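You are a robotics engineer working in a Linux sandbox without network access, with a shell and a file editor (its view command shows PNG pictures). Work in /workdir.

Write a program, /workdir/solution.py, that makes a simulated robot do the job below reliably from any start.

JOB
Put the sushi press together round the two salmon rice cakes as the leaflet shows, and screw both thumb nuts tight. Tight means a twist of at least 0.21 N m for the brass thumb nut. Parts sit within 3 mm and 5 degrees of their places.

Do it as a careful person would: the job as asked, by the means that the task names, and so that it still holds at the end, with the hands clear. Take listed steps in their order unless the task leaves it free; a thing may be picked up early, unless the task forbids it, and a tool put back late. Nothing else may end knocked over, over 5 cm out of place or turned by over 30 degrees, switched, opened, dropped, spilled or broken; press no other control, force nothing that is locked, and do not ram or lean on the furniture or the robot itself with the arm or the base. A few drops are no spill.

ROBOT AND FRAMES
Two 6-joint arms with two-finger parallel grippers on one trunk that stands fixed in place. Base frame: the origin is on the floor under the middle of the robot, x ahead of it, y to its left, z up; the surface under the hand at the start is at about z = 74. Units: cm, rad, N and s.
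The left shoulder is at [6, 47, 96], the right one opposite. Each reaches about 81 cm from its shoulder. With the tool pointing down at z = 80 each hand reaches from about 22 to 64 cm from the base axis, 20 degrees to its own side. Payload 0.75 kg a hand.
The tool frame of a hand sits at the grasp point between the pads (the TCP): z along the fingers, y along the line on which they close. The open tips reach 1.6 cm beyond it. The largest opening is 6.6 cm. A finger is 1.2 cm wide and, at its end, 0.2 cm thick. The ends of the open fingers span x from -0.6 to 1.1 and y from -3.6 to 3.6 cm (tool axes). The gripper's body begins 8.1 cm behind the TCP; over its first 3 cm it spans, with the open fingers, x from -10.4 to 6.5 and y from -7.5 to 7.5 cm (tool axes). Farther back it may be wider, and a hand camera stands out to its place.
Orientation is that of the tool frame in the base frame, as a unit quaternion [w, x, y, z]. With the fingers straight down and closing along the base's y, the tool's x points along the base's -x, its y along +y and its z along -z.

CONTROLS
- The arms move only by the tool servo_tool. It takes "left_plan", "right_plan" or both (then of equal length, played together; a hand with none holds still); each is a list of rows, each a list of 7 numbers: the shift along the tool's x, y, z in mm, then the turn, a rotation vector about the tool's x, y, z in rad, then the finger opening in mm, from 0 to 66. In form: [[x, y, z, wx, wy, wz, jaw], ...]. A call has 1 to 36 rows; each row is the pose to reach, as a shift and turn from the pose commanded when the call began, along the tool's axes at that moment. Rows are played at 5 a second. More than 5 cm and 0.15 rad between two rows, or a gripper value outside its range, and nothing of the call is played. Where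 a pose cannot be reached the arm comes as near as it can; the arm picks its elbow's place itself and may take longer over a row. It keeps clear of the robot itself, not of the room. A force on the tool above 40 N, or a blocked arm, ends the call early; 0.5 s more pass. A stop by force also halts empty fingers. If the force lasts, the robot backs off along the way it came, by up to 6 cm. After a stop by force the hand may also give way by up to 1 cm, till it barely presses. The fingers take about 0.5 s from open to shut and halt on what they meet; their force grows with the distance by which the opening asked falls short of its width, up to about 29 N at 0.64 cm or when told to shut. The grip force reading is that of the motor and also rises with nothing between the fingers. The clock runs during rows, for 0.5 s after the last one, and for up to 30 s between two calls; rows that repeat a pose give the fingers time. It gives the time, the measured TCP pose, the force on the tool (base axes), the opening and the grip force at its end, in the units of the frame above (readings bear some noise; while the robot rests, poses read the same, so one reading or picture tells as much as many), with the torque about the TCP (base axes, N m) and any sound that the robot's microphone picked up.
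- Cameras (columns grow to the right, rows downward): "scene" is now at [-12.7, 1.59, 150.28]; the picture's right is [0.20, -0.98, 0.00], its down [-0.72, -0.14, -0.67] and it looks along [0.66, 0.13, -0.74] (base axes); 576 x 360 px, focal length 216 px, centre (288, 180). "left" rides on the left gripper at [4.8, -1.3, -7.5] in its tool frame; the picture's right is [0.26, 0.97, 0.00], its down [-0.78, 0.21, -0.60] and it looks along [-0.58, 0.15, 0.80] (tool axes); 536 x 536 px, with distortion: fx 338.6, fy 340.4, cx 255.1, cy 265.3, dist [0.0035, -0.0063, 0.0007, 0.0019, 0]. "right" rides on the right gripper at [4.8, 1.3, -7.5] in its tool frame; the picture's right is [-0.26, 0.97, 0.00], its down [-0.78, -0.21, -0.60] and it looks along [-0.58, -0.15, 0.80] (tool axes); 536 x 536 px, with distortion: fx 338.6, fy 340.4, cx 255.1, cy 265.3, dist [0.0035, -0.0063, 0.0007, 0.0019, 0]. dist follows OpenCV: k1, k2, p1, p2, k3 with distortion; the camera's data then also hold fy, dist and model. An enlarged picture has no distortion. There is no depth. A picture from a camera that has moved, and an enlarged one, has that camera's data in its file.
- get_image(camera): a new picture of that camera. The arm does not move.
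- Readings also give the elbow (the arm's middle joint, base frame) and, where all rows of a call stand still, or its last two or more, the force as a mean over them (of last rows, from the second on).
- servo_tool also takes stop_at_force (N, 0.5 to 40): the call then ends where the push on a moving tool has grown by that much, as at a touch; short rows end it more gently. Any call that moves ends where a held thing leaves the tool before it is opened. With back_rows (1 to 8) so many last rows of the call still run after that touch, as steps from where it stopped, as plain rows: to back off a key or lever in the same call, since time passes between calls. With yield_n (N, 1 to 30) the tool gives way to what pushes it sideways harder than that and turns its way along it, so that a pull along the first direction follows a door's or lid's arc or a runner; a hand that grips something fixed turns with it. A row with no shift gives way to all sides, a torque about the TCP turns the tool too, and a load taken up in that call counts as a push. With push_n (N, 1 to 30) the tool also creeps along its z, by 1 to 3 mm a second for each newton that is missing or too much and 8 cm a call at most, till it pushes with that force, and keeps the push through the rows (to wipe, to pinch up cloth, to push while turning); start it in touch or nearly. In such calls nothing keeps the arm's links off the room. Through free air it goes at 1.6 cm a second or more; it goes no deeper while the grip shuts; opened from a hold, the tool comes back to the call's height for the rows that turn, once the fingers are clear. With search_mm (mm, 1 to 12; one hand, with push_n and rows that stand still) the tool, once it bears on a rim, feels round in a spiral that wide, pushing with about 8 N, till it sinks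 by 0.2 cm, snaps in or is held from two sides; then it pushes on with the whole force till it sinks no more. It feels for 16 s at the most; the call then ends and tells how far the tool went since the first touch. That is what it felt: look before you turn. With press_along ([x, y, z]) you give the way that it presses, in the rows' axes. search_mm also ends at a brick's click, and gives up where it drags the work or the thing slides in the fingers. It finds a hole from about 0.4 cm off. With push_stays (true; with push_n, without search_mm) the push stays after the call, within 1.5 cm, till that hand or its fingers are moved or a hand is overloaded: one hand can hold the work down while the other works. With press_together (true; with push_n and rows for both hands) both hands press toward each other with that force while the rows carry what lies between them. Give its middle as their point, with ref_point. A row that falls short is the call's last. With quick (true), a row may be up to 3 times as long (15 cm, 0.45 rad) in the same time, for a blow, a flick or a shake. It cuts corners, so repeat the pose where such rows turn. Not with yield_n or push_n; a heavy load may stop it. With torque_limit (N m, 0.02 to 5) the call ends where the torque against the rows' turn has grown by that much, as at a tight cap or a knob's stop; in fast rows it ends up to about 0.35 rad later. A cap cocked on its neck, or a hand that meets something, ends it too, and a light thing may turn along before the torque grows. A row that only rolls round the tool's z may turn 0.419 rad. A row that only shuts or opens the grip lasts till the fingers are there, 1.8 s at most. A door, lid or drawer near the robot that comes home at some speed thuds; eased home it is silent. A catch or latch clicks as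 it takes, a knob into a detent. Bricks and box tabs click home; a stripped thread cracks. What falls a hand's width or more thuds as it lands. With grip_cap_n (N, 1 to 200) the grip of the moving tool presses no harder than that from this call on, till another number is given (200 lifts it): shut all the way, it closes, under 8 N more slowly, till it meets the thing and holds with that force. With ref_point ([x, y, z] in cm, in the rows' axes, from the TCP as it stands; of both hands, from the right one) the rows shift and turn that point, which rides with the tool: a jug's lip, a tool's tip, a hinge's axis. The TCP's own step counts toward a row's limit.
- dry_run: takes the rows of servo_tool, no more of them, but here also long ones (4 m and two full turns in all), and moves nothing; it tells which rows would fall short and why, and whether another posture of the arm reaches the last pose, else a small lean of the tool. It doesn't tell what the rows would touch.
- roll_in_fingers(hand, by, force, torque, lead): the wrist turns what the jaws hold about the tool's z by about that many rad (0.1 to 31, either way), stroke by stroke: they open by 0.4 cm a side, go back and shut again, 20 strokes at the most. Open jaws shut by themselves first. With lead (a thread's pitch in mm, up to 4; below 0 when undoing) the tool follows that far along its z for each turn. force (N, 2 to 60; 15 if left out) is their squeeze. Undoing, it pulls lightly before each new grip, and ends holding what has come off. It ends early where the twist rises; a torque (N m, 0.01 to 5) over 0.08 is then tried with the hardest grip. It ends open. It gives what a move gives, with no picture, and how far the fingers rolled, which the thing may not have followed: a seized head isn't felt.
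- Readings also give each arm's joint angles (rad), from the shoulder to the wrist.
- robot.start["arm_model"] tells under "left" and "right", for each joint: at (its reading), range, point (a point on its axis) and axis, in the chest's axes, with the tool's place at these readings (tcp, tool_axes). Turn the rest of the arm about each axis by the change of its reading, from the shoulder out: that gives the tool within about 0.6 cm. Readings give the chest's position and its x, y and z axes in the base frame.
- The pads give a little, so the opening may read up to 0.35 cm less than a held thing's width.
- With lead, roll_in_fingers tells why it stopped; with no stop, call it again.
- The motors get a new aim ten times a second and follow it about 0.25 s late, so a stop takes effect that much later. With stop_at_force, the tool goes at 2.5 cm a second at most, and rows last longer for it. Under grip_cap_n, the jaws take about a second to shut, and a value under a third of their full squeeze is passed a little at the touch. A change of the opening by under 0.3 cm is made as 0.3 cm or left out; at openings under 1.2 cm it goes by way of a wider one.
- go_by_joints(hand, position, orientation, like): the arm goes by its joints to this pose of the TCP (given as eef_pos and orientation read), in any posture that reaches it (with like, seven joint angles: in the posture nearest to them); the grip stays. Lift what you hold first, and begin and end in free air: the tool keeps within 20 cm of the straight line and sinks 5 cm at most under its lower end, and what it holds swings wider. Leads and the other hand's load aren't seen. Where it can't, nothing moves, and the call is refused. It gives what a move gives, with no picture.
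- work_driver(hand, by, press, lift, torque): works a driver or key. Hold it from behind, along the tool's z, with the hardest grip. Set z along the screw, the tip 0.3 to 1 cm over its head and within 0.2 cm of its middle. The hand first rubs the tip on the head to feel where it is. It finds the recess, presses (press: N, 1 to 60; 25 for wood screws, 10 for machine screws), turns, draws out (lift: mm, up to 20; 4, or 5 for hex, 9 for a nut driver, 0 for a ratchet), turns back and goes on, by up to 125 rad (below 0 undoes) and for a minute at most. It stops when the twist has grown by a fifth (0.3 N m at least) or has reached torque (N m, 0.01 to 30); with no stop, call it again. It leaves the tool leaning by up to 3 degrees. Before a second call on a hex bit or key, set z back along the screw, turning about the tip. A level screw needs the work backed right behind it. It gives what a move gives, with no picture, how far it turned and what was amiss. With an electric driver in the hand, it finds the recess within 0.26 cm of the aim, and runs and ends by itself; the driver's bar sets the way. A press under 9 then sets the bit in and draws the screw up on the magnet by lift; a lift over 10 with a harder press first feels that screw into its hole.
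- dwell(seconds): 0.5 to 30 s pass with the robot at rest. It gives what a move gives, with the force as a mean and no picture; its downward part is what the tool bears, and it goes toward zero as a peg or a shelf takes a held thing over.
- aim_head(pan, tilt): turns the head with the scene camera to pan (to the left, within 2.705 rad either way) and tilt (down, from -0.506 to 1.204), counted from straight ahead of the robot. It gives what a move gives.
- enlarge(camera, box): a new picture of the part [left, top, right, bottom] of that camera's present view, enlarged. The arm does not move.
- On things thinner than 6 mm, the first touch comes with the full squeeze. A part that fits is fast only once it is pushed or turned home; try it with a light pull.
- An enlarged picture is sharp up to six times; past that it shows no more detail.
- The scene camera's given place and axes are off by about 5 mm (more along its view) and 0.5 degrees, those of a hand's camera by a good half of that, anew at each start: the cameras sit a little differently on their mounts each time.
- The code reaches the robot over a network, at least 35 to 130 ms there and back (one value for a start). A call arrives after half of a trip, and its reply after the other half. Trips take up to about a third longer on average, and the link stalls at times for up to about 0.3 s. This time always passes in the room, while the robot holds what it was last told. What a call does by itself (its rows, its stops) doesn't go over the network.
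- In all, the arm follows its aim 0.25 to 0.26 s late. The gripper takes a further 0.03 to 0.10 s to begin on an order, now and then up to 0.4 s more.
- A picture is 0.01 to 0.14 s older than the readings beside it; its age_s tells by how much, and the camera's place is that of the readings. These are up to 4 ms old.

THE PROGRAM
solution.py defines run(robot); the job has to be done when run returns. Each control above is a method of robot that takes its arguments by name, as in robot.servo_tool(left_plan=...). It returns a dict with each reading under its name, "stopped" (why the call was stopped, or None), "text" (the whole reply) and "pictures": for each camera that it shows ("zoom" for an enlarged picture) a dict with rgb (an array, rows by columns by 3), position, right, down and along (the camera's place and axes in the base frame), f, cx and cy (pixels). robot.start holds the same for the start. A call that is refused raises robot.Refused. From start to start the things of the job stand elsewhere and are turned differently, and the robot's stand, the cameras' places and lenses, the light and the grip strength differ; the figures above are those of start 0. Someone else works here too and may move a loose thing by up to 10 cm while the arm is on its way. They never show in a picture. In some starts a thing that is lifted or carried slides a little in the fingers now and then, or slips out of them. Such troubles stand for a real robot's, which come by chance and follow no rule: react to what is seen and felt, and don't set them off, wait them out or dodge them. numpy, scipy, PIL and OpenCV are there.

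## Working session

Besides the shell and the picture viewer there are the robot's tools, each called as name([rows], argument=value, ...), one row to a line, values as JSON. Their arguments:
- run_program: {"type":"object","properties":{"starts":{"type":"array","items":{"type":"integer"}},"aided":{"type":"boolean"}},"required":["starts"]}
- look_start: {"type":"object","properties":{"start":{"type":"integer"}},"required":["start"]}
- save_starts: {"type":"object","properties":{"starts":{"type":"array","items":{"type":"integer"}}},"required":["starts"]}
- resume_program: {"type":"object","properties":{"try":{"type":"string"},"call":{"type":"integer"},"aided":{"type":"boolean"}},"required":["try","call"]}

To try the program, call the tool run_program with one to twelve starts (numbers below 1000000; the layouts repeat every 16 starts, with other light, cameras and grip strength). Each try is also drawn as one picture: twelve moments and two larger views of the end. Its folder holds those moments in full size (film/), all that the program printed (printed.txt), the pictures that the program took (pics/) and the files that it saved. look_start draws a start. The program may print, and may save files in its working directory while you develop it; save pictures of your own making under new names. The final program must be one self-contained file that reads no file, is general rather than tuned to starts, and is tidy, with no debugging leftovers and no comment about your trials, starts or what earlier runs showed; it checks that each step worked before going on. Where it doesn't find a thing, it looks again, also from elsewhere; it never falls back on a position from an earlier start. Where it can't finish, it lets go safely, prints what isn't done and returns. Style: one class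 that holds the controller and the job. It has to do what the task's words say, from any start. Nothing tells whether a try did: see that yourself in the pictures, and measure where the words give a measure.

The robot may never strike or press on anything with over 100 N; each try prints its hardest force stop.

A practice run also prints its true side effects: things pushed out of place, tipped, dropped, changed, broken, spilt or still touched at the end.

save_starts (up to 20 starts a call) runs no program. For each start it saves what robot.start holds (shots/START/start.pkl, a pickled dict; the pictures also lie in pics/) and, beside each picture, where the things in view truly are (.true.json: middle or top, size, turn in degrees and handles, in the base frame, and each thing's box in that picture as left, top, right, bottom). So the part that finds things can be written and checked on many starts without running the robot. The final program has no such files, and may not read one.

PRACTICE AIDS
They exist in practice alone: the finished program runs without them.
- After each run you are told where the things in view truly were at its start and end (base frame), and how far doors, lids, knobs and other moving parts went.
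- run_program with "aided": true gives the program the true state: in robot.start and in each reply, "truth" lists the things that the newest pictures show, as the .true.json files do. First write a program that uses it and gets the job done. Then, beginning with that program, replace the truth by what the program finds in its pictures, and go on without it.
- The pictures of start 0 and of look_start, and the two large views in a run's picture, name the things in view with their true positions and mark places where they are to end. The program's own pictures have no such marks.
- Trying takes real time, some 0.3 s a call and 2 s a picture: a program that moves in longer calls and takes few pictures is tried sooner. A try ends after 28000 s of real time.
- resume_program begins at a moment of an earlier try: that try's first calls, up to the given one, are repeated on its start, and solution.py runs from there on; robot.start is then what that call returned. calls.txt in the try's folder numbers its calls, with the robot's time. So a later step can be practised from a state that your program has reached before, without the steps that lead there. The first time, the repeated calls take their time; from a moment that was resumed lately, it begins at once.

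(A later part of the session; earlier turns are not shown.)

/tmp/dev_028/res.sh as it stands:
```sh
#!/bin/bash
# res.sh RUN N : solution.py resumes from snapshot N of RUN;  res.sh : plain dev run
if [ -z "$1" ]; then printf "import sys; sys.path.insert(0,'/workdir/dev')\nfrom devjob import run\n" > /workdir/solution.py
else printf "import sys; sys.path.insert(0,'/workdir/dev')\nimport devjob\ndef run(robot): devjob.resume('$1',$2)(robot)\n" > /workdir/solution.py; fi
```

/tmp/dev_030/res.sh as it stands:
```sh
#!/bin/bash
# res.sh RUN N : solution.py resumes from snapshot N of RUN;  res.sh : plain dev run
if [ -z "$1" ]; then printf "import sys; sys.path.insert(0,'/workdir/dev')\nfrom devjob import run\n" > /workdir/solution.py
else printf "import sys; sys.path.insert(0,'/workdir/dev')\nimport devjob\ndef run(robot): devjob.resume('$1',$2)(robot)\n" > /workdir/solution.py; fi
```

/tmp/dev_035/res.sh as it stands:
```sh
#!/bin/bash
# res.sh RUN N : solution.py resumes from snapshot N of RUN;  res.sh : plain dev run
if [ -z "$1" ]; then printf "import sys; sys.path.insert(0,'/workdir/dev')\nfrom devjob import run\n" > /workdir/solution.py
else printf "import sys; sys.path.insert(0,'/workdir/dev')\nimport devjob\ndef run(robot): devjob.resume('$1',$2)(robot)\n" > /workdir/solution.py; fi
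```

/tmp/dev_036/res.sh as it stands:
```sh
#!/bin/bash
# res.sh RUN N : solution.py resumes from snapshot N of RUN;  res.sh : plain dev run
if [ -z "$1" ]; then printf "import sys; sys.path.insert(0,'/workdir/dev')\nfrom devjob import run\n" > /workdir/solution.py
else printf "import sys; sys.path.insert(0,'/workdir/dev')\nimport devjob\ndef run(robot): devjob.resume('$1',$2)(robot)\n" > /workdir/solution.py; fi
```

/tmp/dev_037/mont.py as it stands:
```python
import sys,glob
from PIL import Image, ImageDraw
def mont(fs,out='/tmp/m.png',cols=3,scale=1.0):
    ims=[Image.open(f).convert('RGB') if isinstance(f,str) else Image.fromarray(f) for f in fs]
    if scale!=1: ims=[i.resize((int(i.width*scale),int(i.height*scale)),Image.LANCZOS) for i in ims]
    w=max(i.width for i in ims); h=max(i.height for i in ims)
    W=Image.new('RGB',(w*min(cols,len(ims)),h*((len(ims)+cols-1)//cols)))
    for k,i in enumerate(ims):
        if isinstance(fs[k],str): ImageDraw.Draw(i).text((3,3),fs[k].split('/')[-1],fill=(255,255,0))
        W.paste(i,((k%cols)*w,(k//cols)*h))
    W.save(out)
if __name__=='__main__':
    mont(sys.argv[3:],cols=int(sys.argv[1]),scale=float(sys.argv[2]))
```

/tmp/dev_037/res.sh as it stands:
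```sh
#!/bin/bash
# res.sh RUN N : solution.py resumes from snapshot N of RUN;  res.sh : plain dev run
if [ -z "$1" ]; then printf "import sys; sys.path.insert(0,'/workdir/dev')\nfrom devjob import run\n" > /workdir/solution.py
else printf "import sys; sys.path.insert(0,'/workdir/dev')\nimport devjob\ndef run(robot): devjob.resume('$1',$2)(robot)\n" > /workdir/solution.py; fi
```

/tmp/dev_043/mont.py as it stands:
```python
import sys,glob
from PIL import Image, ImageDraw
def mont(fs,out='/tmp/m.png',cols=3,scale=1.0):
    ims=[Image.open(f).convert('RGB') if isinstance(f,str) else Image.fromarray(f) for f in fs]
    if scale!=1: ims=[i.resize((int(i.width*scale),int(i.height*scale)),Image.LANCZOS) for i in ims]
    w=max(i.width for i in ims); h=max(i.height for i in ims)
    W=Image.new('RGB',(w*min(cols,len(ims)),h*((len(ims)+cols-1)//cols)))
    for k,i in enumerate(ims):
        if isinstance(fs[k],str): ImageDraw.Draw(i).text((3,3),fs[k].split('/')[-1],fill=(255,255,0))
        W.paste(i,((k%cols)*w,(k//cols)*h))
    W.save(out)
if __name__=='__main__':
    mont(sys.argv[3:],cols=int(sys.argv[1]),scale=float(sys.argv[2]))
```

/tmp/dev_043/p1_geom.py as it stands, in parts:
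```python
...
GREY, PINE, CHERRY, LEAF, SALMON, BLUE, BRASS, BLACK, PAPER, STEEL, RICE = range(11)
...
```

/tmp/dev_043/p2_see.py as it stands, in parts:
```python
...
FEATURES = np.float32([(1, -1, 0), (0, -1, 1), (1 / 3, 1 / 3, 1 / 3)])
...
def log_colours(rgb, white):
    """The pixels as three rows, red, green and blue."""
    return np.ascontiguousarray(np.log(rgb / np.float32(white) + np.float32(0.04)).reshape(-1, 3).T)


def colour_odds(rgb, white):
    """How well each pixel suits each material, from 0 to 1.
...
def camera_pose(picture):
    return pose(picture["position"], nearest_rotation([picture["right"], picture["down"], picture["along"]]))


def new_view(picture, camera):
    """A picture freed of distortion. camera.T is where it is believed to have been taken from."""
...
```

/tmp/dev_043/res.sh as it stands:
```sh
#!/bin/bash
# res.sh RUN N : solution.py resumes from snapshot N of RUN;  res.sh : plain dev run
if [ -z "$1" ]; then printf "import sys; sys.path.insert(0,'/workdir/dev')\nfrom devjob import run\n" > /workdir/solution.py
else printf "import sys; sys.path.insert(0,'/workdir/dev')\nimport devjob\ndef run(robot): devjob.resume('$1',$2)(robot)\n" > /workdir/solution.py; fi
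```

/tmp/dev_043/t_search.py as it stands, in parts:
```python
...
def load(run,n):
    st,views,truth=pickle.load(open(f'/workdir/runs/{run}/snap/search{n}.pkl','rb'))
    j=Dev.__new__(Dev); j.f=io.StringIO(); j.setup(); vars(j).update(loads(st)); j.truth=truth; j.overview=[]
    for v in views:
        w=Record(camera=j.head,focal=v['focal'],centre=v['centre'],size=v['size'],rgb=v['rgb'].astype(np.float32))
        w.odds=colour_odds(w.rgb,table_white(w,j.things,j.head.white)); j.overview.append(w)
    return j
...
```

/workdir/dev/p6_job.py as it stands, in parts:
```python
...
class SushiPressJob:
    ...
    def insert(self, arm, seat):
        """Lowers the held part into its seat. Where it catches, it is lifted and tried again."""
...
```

View /tmp/m.png

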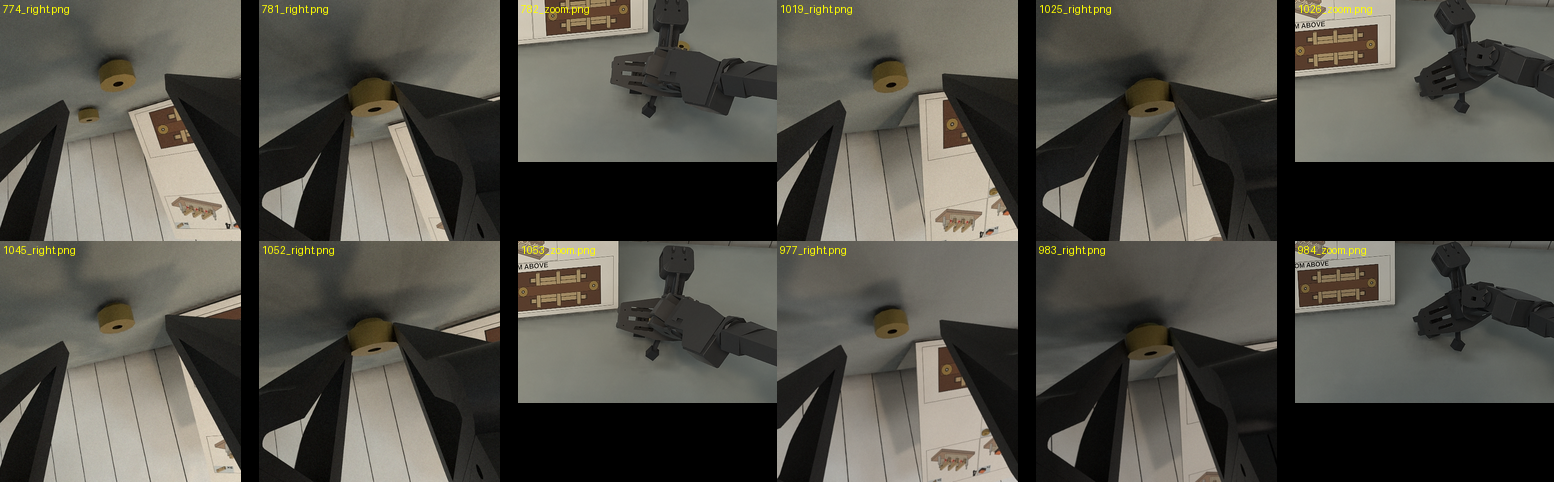

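```bash
cd /workdir; cat dev/p2_see.py
```

```text
from p1_geom import *  # DEV
# ---------------------------------------------------------------- pictures

# For each colour: mean, spread and correlations of log(R/G), log(B/G) and log brightness, against the table's grey.
COLOURS = [
    (GREY, (0.0, 0.0, -0.1), (0.03, 0.03, 0.25), (-0.5, 0.0, 0.0)),
    (PINE, (0.14, -0.21, 0.0), (0.035, 0.048, 0.35), (-0.6, -0.25, 0.4)),
    (PINE, (0.07, -0.15, 0.34), (0.045, 0.032, 0.1), (-0.6, 0.2, 0.0)),
    (CHERRY, (0.36, -0.24, -0.5), (0.055, 0.055, 0.32), (-0.65, 0.05, 0.25)),
    (LEAF, (-0.38, -0.6, -0.38), (0.07, 0.09, 0.25), (0.6, 0.2, 0.2)),
    (SALMON, (0.47, -0.34, 0.04), (0.11, 0.11, 0.18), (-0.88, -0.6, 0.55)),
    (SALMON, (0.58, -0.43, -0.75), (0.055, 0.06, 0.28), (-0.6, 0.3, 0.2)),
    (BLUE, (-0.15, 0.27, -0.62), (0.06, 0.06, 0.28), (-0.8, 0.3, -0.25)),
    (BRASS, (0.17, -0.52, -0.38), (0.04, 0.1, 0.33), (-0.5, 0.2, 0.1)),
    (BLACK, (0.01, 0.0, -1.2), (0.05, 0.045, 0.27), (-0.4, 0.0, 0.0)),
    (PAPER, (0.03, -0.01, 0.38), (0.03, 0.03, 0.11), (-0.5, 0.0, 0.0)),
]
FEATURES = np.float32([(1, -1, 0), (0, -1, 1), (1 / 3, 1 / 3, 1 / 3)])
BURNT_OUT = 245
# The colours in which each material may show.
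LOOKS = {m: [m] for m in range(STEEL)} | {GREY: [GREY, PAPER], STEEL: [GREY, PAPER, BLACK], RICE: [GREY, PAPER]}


def log_colours(rgb, white):
    """The pixels as three rows, red, green and blue."""
    return np.ascontiguousarray(np.log(rgb / np.float32(white) + np.float32(0.04)).reshape(-1, 3).T)


def colour_odds(rgb, white):
    """How well each pixel suits each material, from 0 to 1.

    A channel that is burnt out may truly be any brighter. There, salmon also passes for cherry wood, and pine for paper.
    """
    logs, burnt = log_colours(rgb, white), np.ascontiguousarray(rgb.reshape(-1, 3).T) > BURNT_OUT
    odds = np.zeros((STEEL, logs.shape[1]), np.float32)
    for colour, mean, spread, (a, b, c) in COLOURS:
        covariance = np.outer(spread, spread) * [[1, a, b], [a, 1, c], [b, c, 1]]
        whiten = np.linalg.inv(np.linalg.cholesky(covariance)).astype(np.float32)
        tint = np.float32([[mean[0]], [0], [mean[1]]])
        restored = np.where(burnt, tint + np.max(logs - tint, axis=0), logs)
        off = whiten @ (FEATURES @ restored - np.float32(mean)[:, None])
        odds[colour] += np.linalg.det(whiten) * (1 + np.sum(off * off, axis=0) / 8) ** -5.5
    odds /= odds.sum(axis=0) + 1e-5
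    odds[SALMON] += odds[CHERRY] * burnt[0]
    odds[PINE] += odds[PAPER] * burnt[1]
    return np.array([odds[LOOKS[m]].sum(axis=0) for m in range(len(LOOKS))]).reshape(-1, *rgb.shape[:2])


def nearest_rotation(columns):
    u, _, vt = np.linalg.svd(np.array(columns).T)
    return u @ vt


def camera_pose(picture):
    return pose(picture["position"], nearest_rotation([picture["right"], picture["down"], picture["along"]]))


def new_view(picture, camera):
    """A picture freed of distortion. camera.T is where it is believed to have been taken from."""
    K = np.array([[picture["f"], 0, picture["cx"]], [0, picture.get("fy", picture["f"]), picture["cy"]], [0, 0, 1]])
    rgb = picture["rgb"].astype(np.float32)
    if np.any(picture.get("dist", 0)):
        maps = cv2.initUndistortRectifyMap(K, np.array(picture["dist"], float), None, K, rgb.shape[1::-1], cv2.CV_32FC1)
        rgb = cv2.remap(rgb, *maps, cv2.INTER_LINEAR, borderMode=cv2.BORDER_REPLICATE)
    return Record(camera=camera, focal=np.diag(K)[:2], centre=K[:2, 2] - 0.5, size=np.array(rgb.shape[1::-1]),
                  rgb=cv2.GaussianBlur(rgb, (0, 0), 0.7), odds=None)


def project(view, points):
    """Pixels and depths of world points."""
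    local = (points - view.camera.T[:3, 3]) @ view.camera.T[:3, :3]
    return local[..., :2] / np.maximum(local[..., 2:], 0.5) * view.focal + view.centre, local[..., 2]


def rays(view, pixels):
    local = (np.asarray(pixels, float) - view.centre) / view.focal
    return np.concatenate([local, np.ones_like(local[..., :1])], axis=-1) @ view.camera.T[:3, :3].T


def on_level(view, pixels, z):
    eye, way = view.camera.T[:3, 3], rays(view, pixels)
    return eye + way * ((z - eye[2]) / np.minimum(way[..., 2:], -1e-3))


def in_picture(view, pixels, margin=0):
    return np.all((pixels >= margin) & (pixels <= view.size - 1 - margin), axis=-1)


def odds_at(view, material, pixels):
    at = np.clip(np.rint(pixels), 0, view.size - 1).astype(int)
    return view.odds[material, at[..., 1], at[..., 0]]


def table_white(view, things, known=None):
    """The colour of the bare table in this picture, or the known one where too little of it shows."""
    grid = np.stack(np.meshgrid(np.arange(4, view.size[0], 12), np.arange(4, view.size[1], 12)), axis=-1).reshape(-1, 2)
    spots = on_level(view, grid, TABLE_Z)
    bare = (spots[:, 0] > TABLE_FRONT + 2) & (spots[:, 0] < 80) & (np.abs(spots[:, 1]) < 55)
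    bare &= np.isinf(first_hit(view.camera.T[:3, 3], spots, things)[0])
    seen = view.rgb[grid[bare, 1], grid[bare, 0]]
    if known is None:
        known = np.median(seen[seen.sum(axis=1) > 0.6 * np.percentile(seen.sum(axis=1), 75)], axis=0)
    white = known
    for tolerance in (0.15, 0.08):
        features = FEATURES @ log_colours(seen, white)
        like = (np.abs(features[:2]).max(axis=0) < tolerance) & (features[2] > -0.5)
        if like.sum() < 60:
            return known
        white = np.median(seen[like], axis=0)
    return white


def first_hit(eye, targets, things, inset=0.0):
    """Where each ray from eye through a target first meets a thing (1 is the target), and the material there.

    The things count as smaller by inset, which may differ from thing to thing (rows) and from ray to ray.
    """
    nearest, material = np.full(len(targets), np.inf), np.full(len(targets), GREY)
    ways = unit(targets - eye)
    for thing, shrink in zip(things, np.broadcast_to(inset, (len(things), len(targets)))):
        shape, middle = thing.model, middle_of(thing) - eye
        near = np.flatnonzero(middle @ middle - (ways @ middle) ** 2 < shape.reach ** 2)
        if not len(near):
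            continue
        planes = shape.planes[:, :max(len(s.planes) for s in shape.solids)]
        rate = planes[..., :3] @ ((targets[near] - eye) @ thing.T[:3, :3]).T
        rate[np.abs(rate) < 1e-9] = 1e-9
        cross = ((planes[..., 3] - planes[..., :3] @ carry(inverse(thing.T), eye))[..., None] - shrink[near]) / rate
        enter, leave = np.where(rate < 0, cross, -np.inf).max(axis=1), np.where(rate > 0, cross, np.inf).min(axis=1)
        enter[(enter >= leave) | (enter < 0.05)] = np.inf
        which, reach = enter.argmin(axis=0), enter.min(axis=0)
        closer = reach < nearest[near]
        nearest[near[closer]], material[near[closer]] = reach[closer], shape.materials[which[closer]]
    return nearest, material


def dot(a, b):
    return np.einsum("ij,ij->i", a, b)


def visible_edges(view, subjects, things, spacing=5.0):
    """Points on the edges of the subjects that should show, with the materials inside and outside of them."""
    def joined(key, convert=lambda thing, values: values):
        return np.concatenate([convert(thing, getattr(thing.model, key)) for thing in subjects])

    eye = view.camera.T[:3, 3]
    owner = np.repeat(np.arange(len(subjects)), [len(thing.model.point) for thing in subjects])
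    point = joined("point", lambda thing, values: carry(thing.T, values))
    pixel, depth = project(view, point)
    ahead = (depth > 2) & in_picture(view, pixel, -20)
    owner, point = owner[ahead], point[ahead]
    tangent, n1, n2 = (joined(key, lambda thing, values: values @ thing.T[:3, :3].T)[ahead] for key in ("tangent", "n1", "n2"))
    radius, kind, material, beyond, span = (joined(key)[ahead] for key in ("radius", "kind", "material", "beyond", "span"))
    sight = unit(eye - point)
    face1, face2, bend = dot(n1, sight), dot(n2, sight), dot(n1, n2)
    corner, mark, barrel = (kind == k for k in (CORNER, MARK, BARREL))
    crease = corner & (face1 > 0) & (face2 > 0)
    across = unit(np.cross(tangent, sight))
    lit = np.where((n1[:, 2] > n2[:, 2])[:, None], n2 - n1, n1 - n2)
    outward = np.where(mark[:, None], n2, np.where(crease[:, None], lit, n1 + n2))
    across *= np.where(barrel | (dot(across, outward) > 0), 1, -1)[:, None]
    point = point - (corner * radius / (1 + bend + 1e-6))[:, None] * (n1 + n2)
    point += radius[:, None] * np.where(crease[:, None], unit(n1 + n2), across)
    pixel, depth = project(view, point)
    run = project(view, point + tangent * span[:, None])[0] - pixel
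    shown = barrel | (mark & (face1 > 0.15)) | (corner & (np.maximum(face1, face2) > 0))
    shown &= ~crease | ((np.minimum(face1, face2) > 0.15) & (bend < 0.5) & (material != BLACK))
    shown &= in_picture(view, pixel, 4)
    passed = np.floor(np.cumsum(np.linalg.norm(run, axis=1) * shown) / spacing)
    keep = np.flatnonzero(shown & (np.diff(passed, prepend=-1) > 0))
    own = np.array([[thing is subject for subject in subjects] for thing in things])[:, owner[keep]]
    keep = keep[first_hit(eye, point[keep], things, np.where(own, 0.06, -0.2))[0] > 1 - 0.1 / depth[keep]]
    normal = unit(run[keep])[:, ::-1] * [1, -1]
    normal *= np.sign(dot(normal, project(view, point[keep] + 0.05 * across[keep])[0] - pixel[keep]))[:, None]
    inside, outside = material[keep], first_hit(eye, eye + rays(view, pixel[keep] + 3 * normal), things)[1]
    outside = np.where(mark[keep], beyond[keep], np.where(crease[keep], inside, outside))
    step = np.where(mark[keep] & (inside == outside), 1, 0) - (crease & (np.abs(n1[:, 2] - n2[:, 2]) > 0.7))[keep]
    return Record(view=view, owner=owner[keep], point=point[keep], pixel=pixel[keep], normal=normal, inside=inside,
                  outside=outside, step=step, outline=(inside != outside) & (outside != BLACK) & (inside < STEEL),
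                  crosswise=np.abs(joined("tangent")[ahead][keep, 0]) < 0.5)


def match_edges(edges, reach):
    """Gives each edge point the likeliest edge in the picture along its normal, and a weight for it."""
    view, steps = edges.view, np.arange(-reach - 4, reach + 5)
    line = (edges.pixel[:, None] + steps[:, None] * edges.normal[:, None]).astype(np.float32)
    colour = np.sqrt(cv2.remap(view.rgb, line[..., 0], line[..., 1], cv2.INTER_LINEAR, borderMode=cv2.BORDER_REPLICATE))
    slope = colour[:, 4:-2] - colour[:, 2:-4]
    brighter = slope.sum(axis=2) * edges.step[:, None]
    strength = np.where(edges.step[:, None] != 0, np.maximum(brighter, 0) / 3 ** 0.5, np.linalg.norm(slope, axis=2))
    own, other = odds_at(view, edges.inside[:, None], line), odds_at(view, edges.outside[:, None], line)
    black = odds_at(view, BLACK, line) * ~np.isin(edges.inside, (STEEL, BLACK))[:, None]
    hole = (edges.step > 0)[:, None]
    own = np.where(hole, own + black, own)
    plain = ((edges.outside != edges.inside) & (edges.inside < STEEL))[:, None]
    other = np.where(plain, np.maximum(other, 0.5 * (1 - own) - 0.2 * black), other)
    suits = (own[:, :-8] + own[:, 1:-7] + own[:, 2:-6]) * (other[:, 6:-2] + other[:, 7:-1] + other[:, 8:]) / 9
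    before, peak, after = strength[:, :-2], strength[:, 1:-1], strength[:, 2:]
    quality = (peak >= before) * (peak > after) * peak ** 2 / (peak ** 2 + 0.6 ** 2) * suits
    quality *= in_picture(view, line[:, 4:-4], 2) & (edges.outside != BLACK)[:, None]
    best = np.argmax(quality * np.sqrt(peak) * np.exp(-0.5 * (steps[4:-4] / (0.7 * reach)) ** 2), axis=1)
    at = (np.arange(len(best)), best)
    fraction = 0.5 * (before[at] - after[at]) / np.minimum(before[at] - 2 * peak[at] + after[at], -1e-6)
    edges.found = edges.pixel + (best - reach + np.clip(fraction, -0.5, 0.5))[:, None] * edges.normal
    edges.weight = np.where(quality[at] > 0.1, quality[at], 0) * np.where(edges.inside == edges.outside, 0.5, 1.0)
    edges.hidden = (black[:, reach:reach + 9].max(axis=1) > 0.6) & ~hole[:, 0]


# ---------------------------------------------------------------- fitting models to pictures

def among(item, items):
    return any(item is other for other in items)


def without(items, *unwanted):
    return [item for item in items if not among(item, unwanted)]


def place(things, poses):
    for thing, T in zip(things, poses):
        thing.T = T


def covariance_of(spread, axes=np.eye(3)):
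    both = np.kron(np.eye(2), axes)
    return both @ np.diag(np.square(spread) + 1e-10) @ both.T


def on_table(shift, swing):
    return covariance_of([shift, shift, 0, 0, 0, swing])


def freedom(bodies, pivot, covariance):
    """Lets cameras and things move as one, about a pivot, by about as much as the covariance says."""
    return Record(bodies=bodies, pivot=np.array(pivot), covariance=covariance, total=np.zeros(6))


def use_freedom(free, step):
    for body in free.bodies:
        body.T = nudged(body.T, step, free.pivot + free.total[:3])
    free.total = free.total + step


def pixel_gain(edges, subjects, free, directions):
    """How far each edge point moves along a direction in the picture for each of a freedom's six steps."""
    view = edges.view
    pixel, depth = project(view, edges.point)
    gain = np.c_[directions * view.focal, -dot(directions, pixel - view.centre)] / depth[:, None] @ view.camera.T[:3, :3].T
    sign = np.array([among(thing, free.bodies) for thing in subjects], float)[edges.owner] - among(view.camera, free.bodies)
    return sign[:, None] * np.c_[gain, np.cross(edges.point - free.pivot - free.total[:3], gain)]


def align_coarsely(views, subjects, things, free):
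    """Searches one freedom for the step that lays the outlines best on their colours."""
    parts = []
    for view in views:
        edges = visible_edges(view, subjects, things, 9.0)
        gain = np.stack([pixel_gain(edges, subjects, free, np.tile(axis, (len(edges.point), 1))) for axis in np.eye(2)], axis=1)
        use = np.flatnonzero(edges.outline & gain.any(axis=(1, 2)))
        use = use[::1 + len(use) // 100]
        parts.append((view, edges.inside[use], edges.pixel[use], edges.normal[use], gain[use].reshape(-1, 6)))
    root, dice = np.linalg.cholesky(free.covariance), np.random.default_rng(0)
    best = np.zeros((1, 6))
    for scale, band in ((1.3, 7), (0.5, 5), (0.2, 4), (0.08, 3)):
        draws = np.r_[best, np.repeat(best, 600 // len(best), axis=0) + scale * dice.standard_normal((600, 6))]
        score = -0.5 * np.sum(draws ** 2, axis=1)
        for view, inside, pixel, normal, gain in parts:
            at = pixel + (draws @ root.T @ gain.T).reshape(len(draws), -1, 2)
            contrast = odds_at(view, inside, at - band * normal) - odds_at(view, inside, at + band * normal)
            score += np.sum(contrast * in_picture(view, at), axis=1)
        best = draws[np.argsort(-score)[:6]]
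    use_freedom(free, root @ best[0])


def rate_support(subjects, matches):
    """Gives each subject .seen, the number of its outline points that should show, and .support, the share found.

    The crosswise edges are also counted alone, since the long ones still match when a thing has shifted lengthwise.
    """
    counts = np.zeros((4, len(subjects)))
    for edges in matches:
        good = (edges.weight > 0.1) & (np.abs(edges.miss) < edges.noise)
        for row, (among_them, chosen) in zip(counts, product((True, edges.crosswise), (good, good | ~edges.hidden))):
            row += np.bincount(edges.owner, edges.outline & among_them & chosen, len(subjects))
    for thing, (found, expected, found_across, expected_across) in zip(subjects, counts.T):
        thing.seen, thing.support = expected, min(found / max(expected, 1), (found_across + 2) / (expected_across + 2) + 0.25)
        thing.counts = (found, expected, found_across, expected_across)  # DEV


def fit(views, subjects, things, freedoms, reaches=(9, 6, 4, 3)):
    """Uses the freedoms to lay the subjects' edges on those in the pictures."""
    stiffness = np.zeros((6 * len(freedoms),) * 2)
    for i, free in enumerate(freedoms):
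        stiffness[6 * i:6 * i + 6, 6 * i:6 * i + 6] = np.linalg.inv(free.covariance)
    for reach in reaches:
        matches = [edges for edges in (visible_edges(view, subjects, things, 5.0 if reach < 6 else 8.0) for view in views)
                   if len(edges.point)]
        for edges in matches:
            match_edges(edges, reach)
            edges.gain = np.hstack([pixel_gain(edges, subjects, free, edges.normal) for free in freedoms])
            edges.noise = np.hypot(1.5, 0.06 * edges.view.focal[0] / project(edges.view, edges.point)[1])
            edges.miss = edges.offset = dot(edges.found - edges.pixel, edges.normal)
        for scale in (0.6, 0.45, 0.35, 0.25):
            normal, pull = stiffness.copy(), -stiffness @ np.concatenate([free.total for free in freedoms])
            for edges in matches:
                tolerance = np.maximum(scale * reach, 0.6 * edges.noise)
                weighted = edges.gain.T * (edges.weight / (1 + (edges.miss / tolerance) ** 2) ** 2 / edges.noise ** 2)
                normal, pull = normal + weighted @ edges.gain, pull + weighted @ edges.offset
            step = np.linalg.solve(normal, pull)
            for edges in matches:
                edges.miss = edges.offset - edges.gain @ step
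        for i, free in enumerate(freedoms):
            use_freedom(free, step[6 * i:6 * i + 6])
    remaining = np.linalg.inv(normal)
    for i, free in enumerate(freedoms):
        free.remaining = remaining[6 * i:6 * i + 6, 6 * i:6 * i + 6]
    rate_support(subjects, matches)
    return matches


def track(views, group, things, pivot, covariance):
    """Finds things that move as one near their poses, searching farther where the first doesn't show there.

    Gives a freedom for a last fit.
    """
    start, tried = [thing.T for thing in group], []
    for scale in (0, 1, 3):
        place(group, start)
        free = freedom(group, pivot, covariance * max(scale, 1) ** 2)
        if scale:
            align_coarsely(views, group, things, free)
        fit(views, group, things, [free], (9, 6, 4))
        tried.append((group[0].support - 0.04 * scale, [thing.T for thing in group], free))
        if group[0].support > 0.85:
            break
    _, poses, free = max(tried, key=lambda entry: entry[0])
    place(group, poses)
    return free
```

```bash
cd /workdir; cat > /tmp/nutcol.py <<'E'
import sys,json; sys.path.insert(0,'/workdir/dev')
from p2_see import *
from PIL import Image
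from mont import mont
np.set_printoptions(precision=2,suppress=True)
ims=[]
for f in ['600/pics/781_right','600/pics/1025_right','600/pics/1052_right','602/pics/983_right']:
    p=json.load(open(f'runs/043_start{f}.json')); p['rgb']=np.array(Image.open(f'runs/043_start{f}.png').convert('RGB'))
    v=new_view(p,Record(T=camera_pose(p)))
    white=np.median(v.rgb[10:120].reshape(-1,3),axis=0)
    o=colour_odds(v.rgb,white); F=(FEATURES@log_colours(v.rgb,white)).reshape(3,536,536)
    print(f,white,[ (v.rgb[y,250],F[:,y,250]) for y in (185,205,228)])
    c=np.s_[130:310,160:340]
    ims+=[np.clip(v.rgb[c]*1.8,0,255).astype(np.uint8),(255*np.dstack([o[BRASS],o[GREY],o[BLACK]])[c]).clip(0,255).astype(np.uint8)]
mont(ims,cols=4,scale=2)
E
dev/py /tmp/nutcol.py
```

```text
600/pics/781_right [89.31 86.74 77.32] [(array([68.66, 56.99, 26.38], dtype=float32), array([ 0.15, -0.6 , -0.51], dtype=float32)), (array([75.54, 61.47, 28.3 ], dtype=float32), array([ 0.17, -0.61, -0.44], dtype=float32)), (array([120.21, 100.09,  64.28], dtype=float32), array([ 0.15, -0.31,  0.12], dtype=float32))]
600/pics/1025_right [94.84 91.4  80.42] [(array([66.85, 56.29, 26.77], dtype=float32), array([ 0.13, -0.56, -0.57], dtype=float32)), (array([72.32, 60.58, 26.39], dtype=float32), array([ 0.13, -0.65, -0.52], dtype=float32)), (array([91.49, 80.3 , 48.51], dtype=float32), array([ 0.09, -0.36, -0.17], dtype=float32))]
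600/pics/1052_right [90.2  86.18 74.82] [(array([74.22, 61.16, 29.88], dtype=float32), array([ 0.14, -0.53, -0.42], dtype=float32)), (array([75.72, 61.88, 28.47], dtype=float32), array([ 0.15, -0.59, -0.42], dtype=float32)), (array([78.87, 66.39, 31.56], dtype=float32), array([ 0.12, -0.56, -0.36], dtype=float32))]
602/pics/983_right [82.26 79.8  73.57] [(array([33.37, 31.54, 15.12], dtype=float32), array([ 0.02, -0.57, -1.01], dtype=float32)), (array([60.72, 48.95, 22.41], dtype=float32), array([ 0.17, -0.64, -0.58], dtype=float32)), (array([63.58, 51.17, 23.96], dtype=float32), array([ 0.18, -0.62, -0.53], dtype=float32))]
```

View /tmp/m.png

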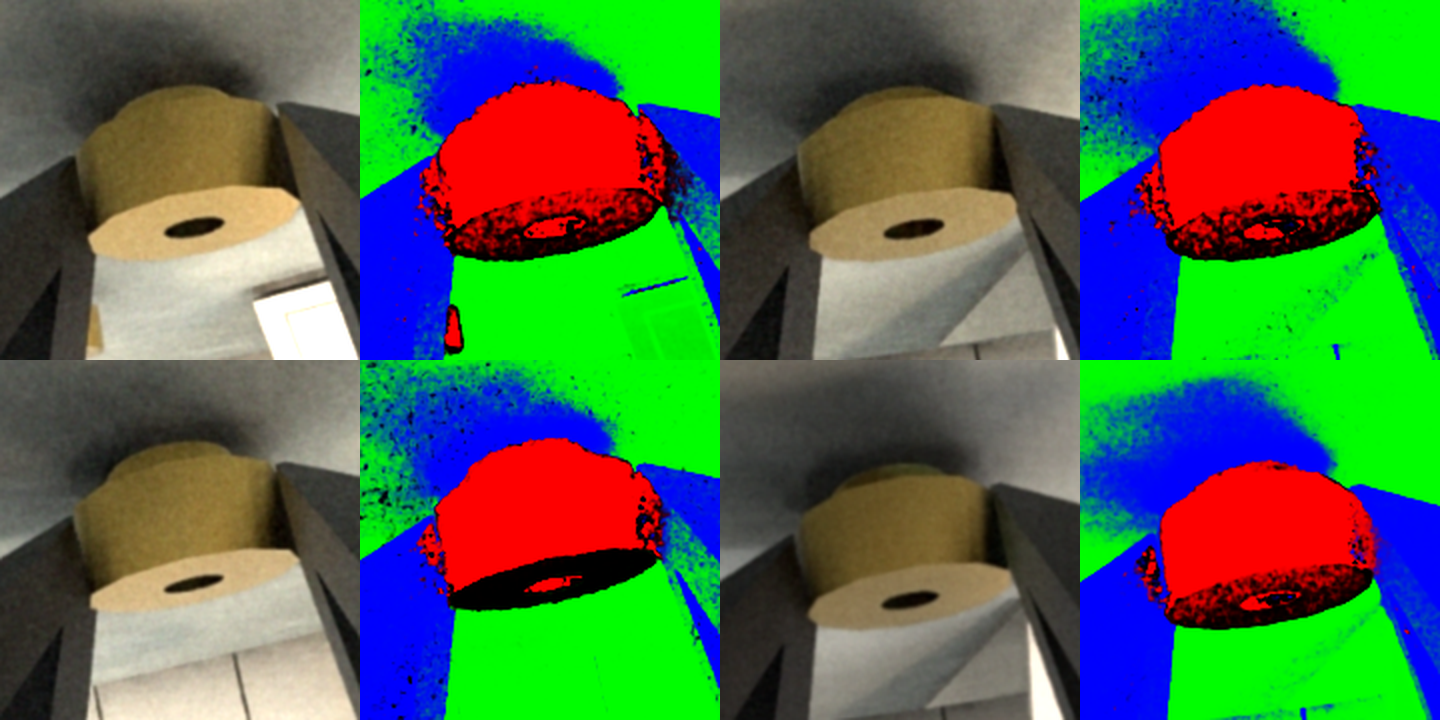

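```bash
cd /workdir; dev/res.sh; cat solution.py
```

```text
import sys; sys.path.insert(0,'/workdir/dev')
from devjob import run
```

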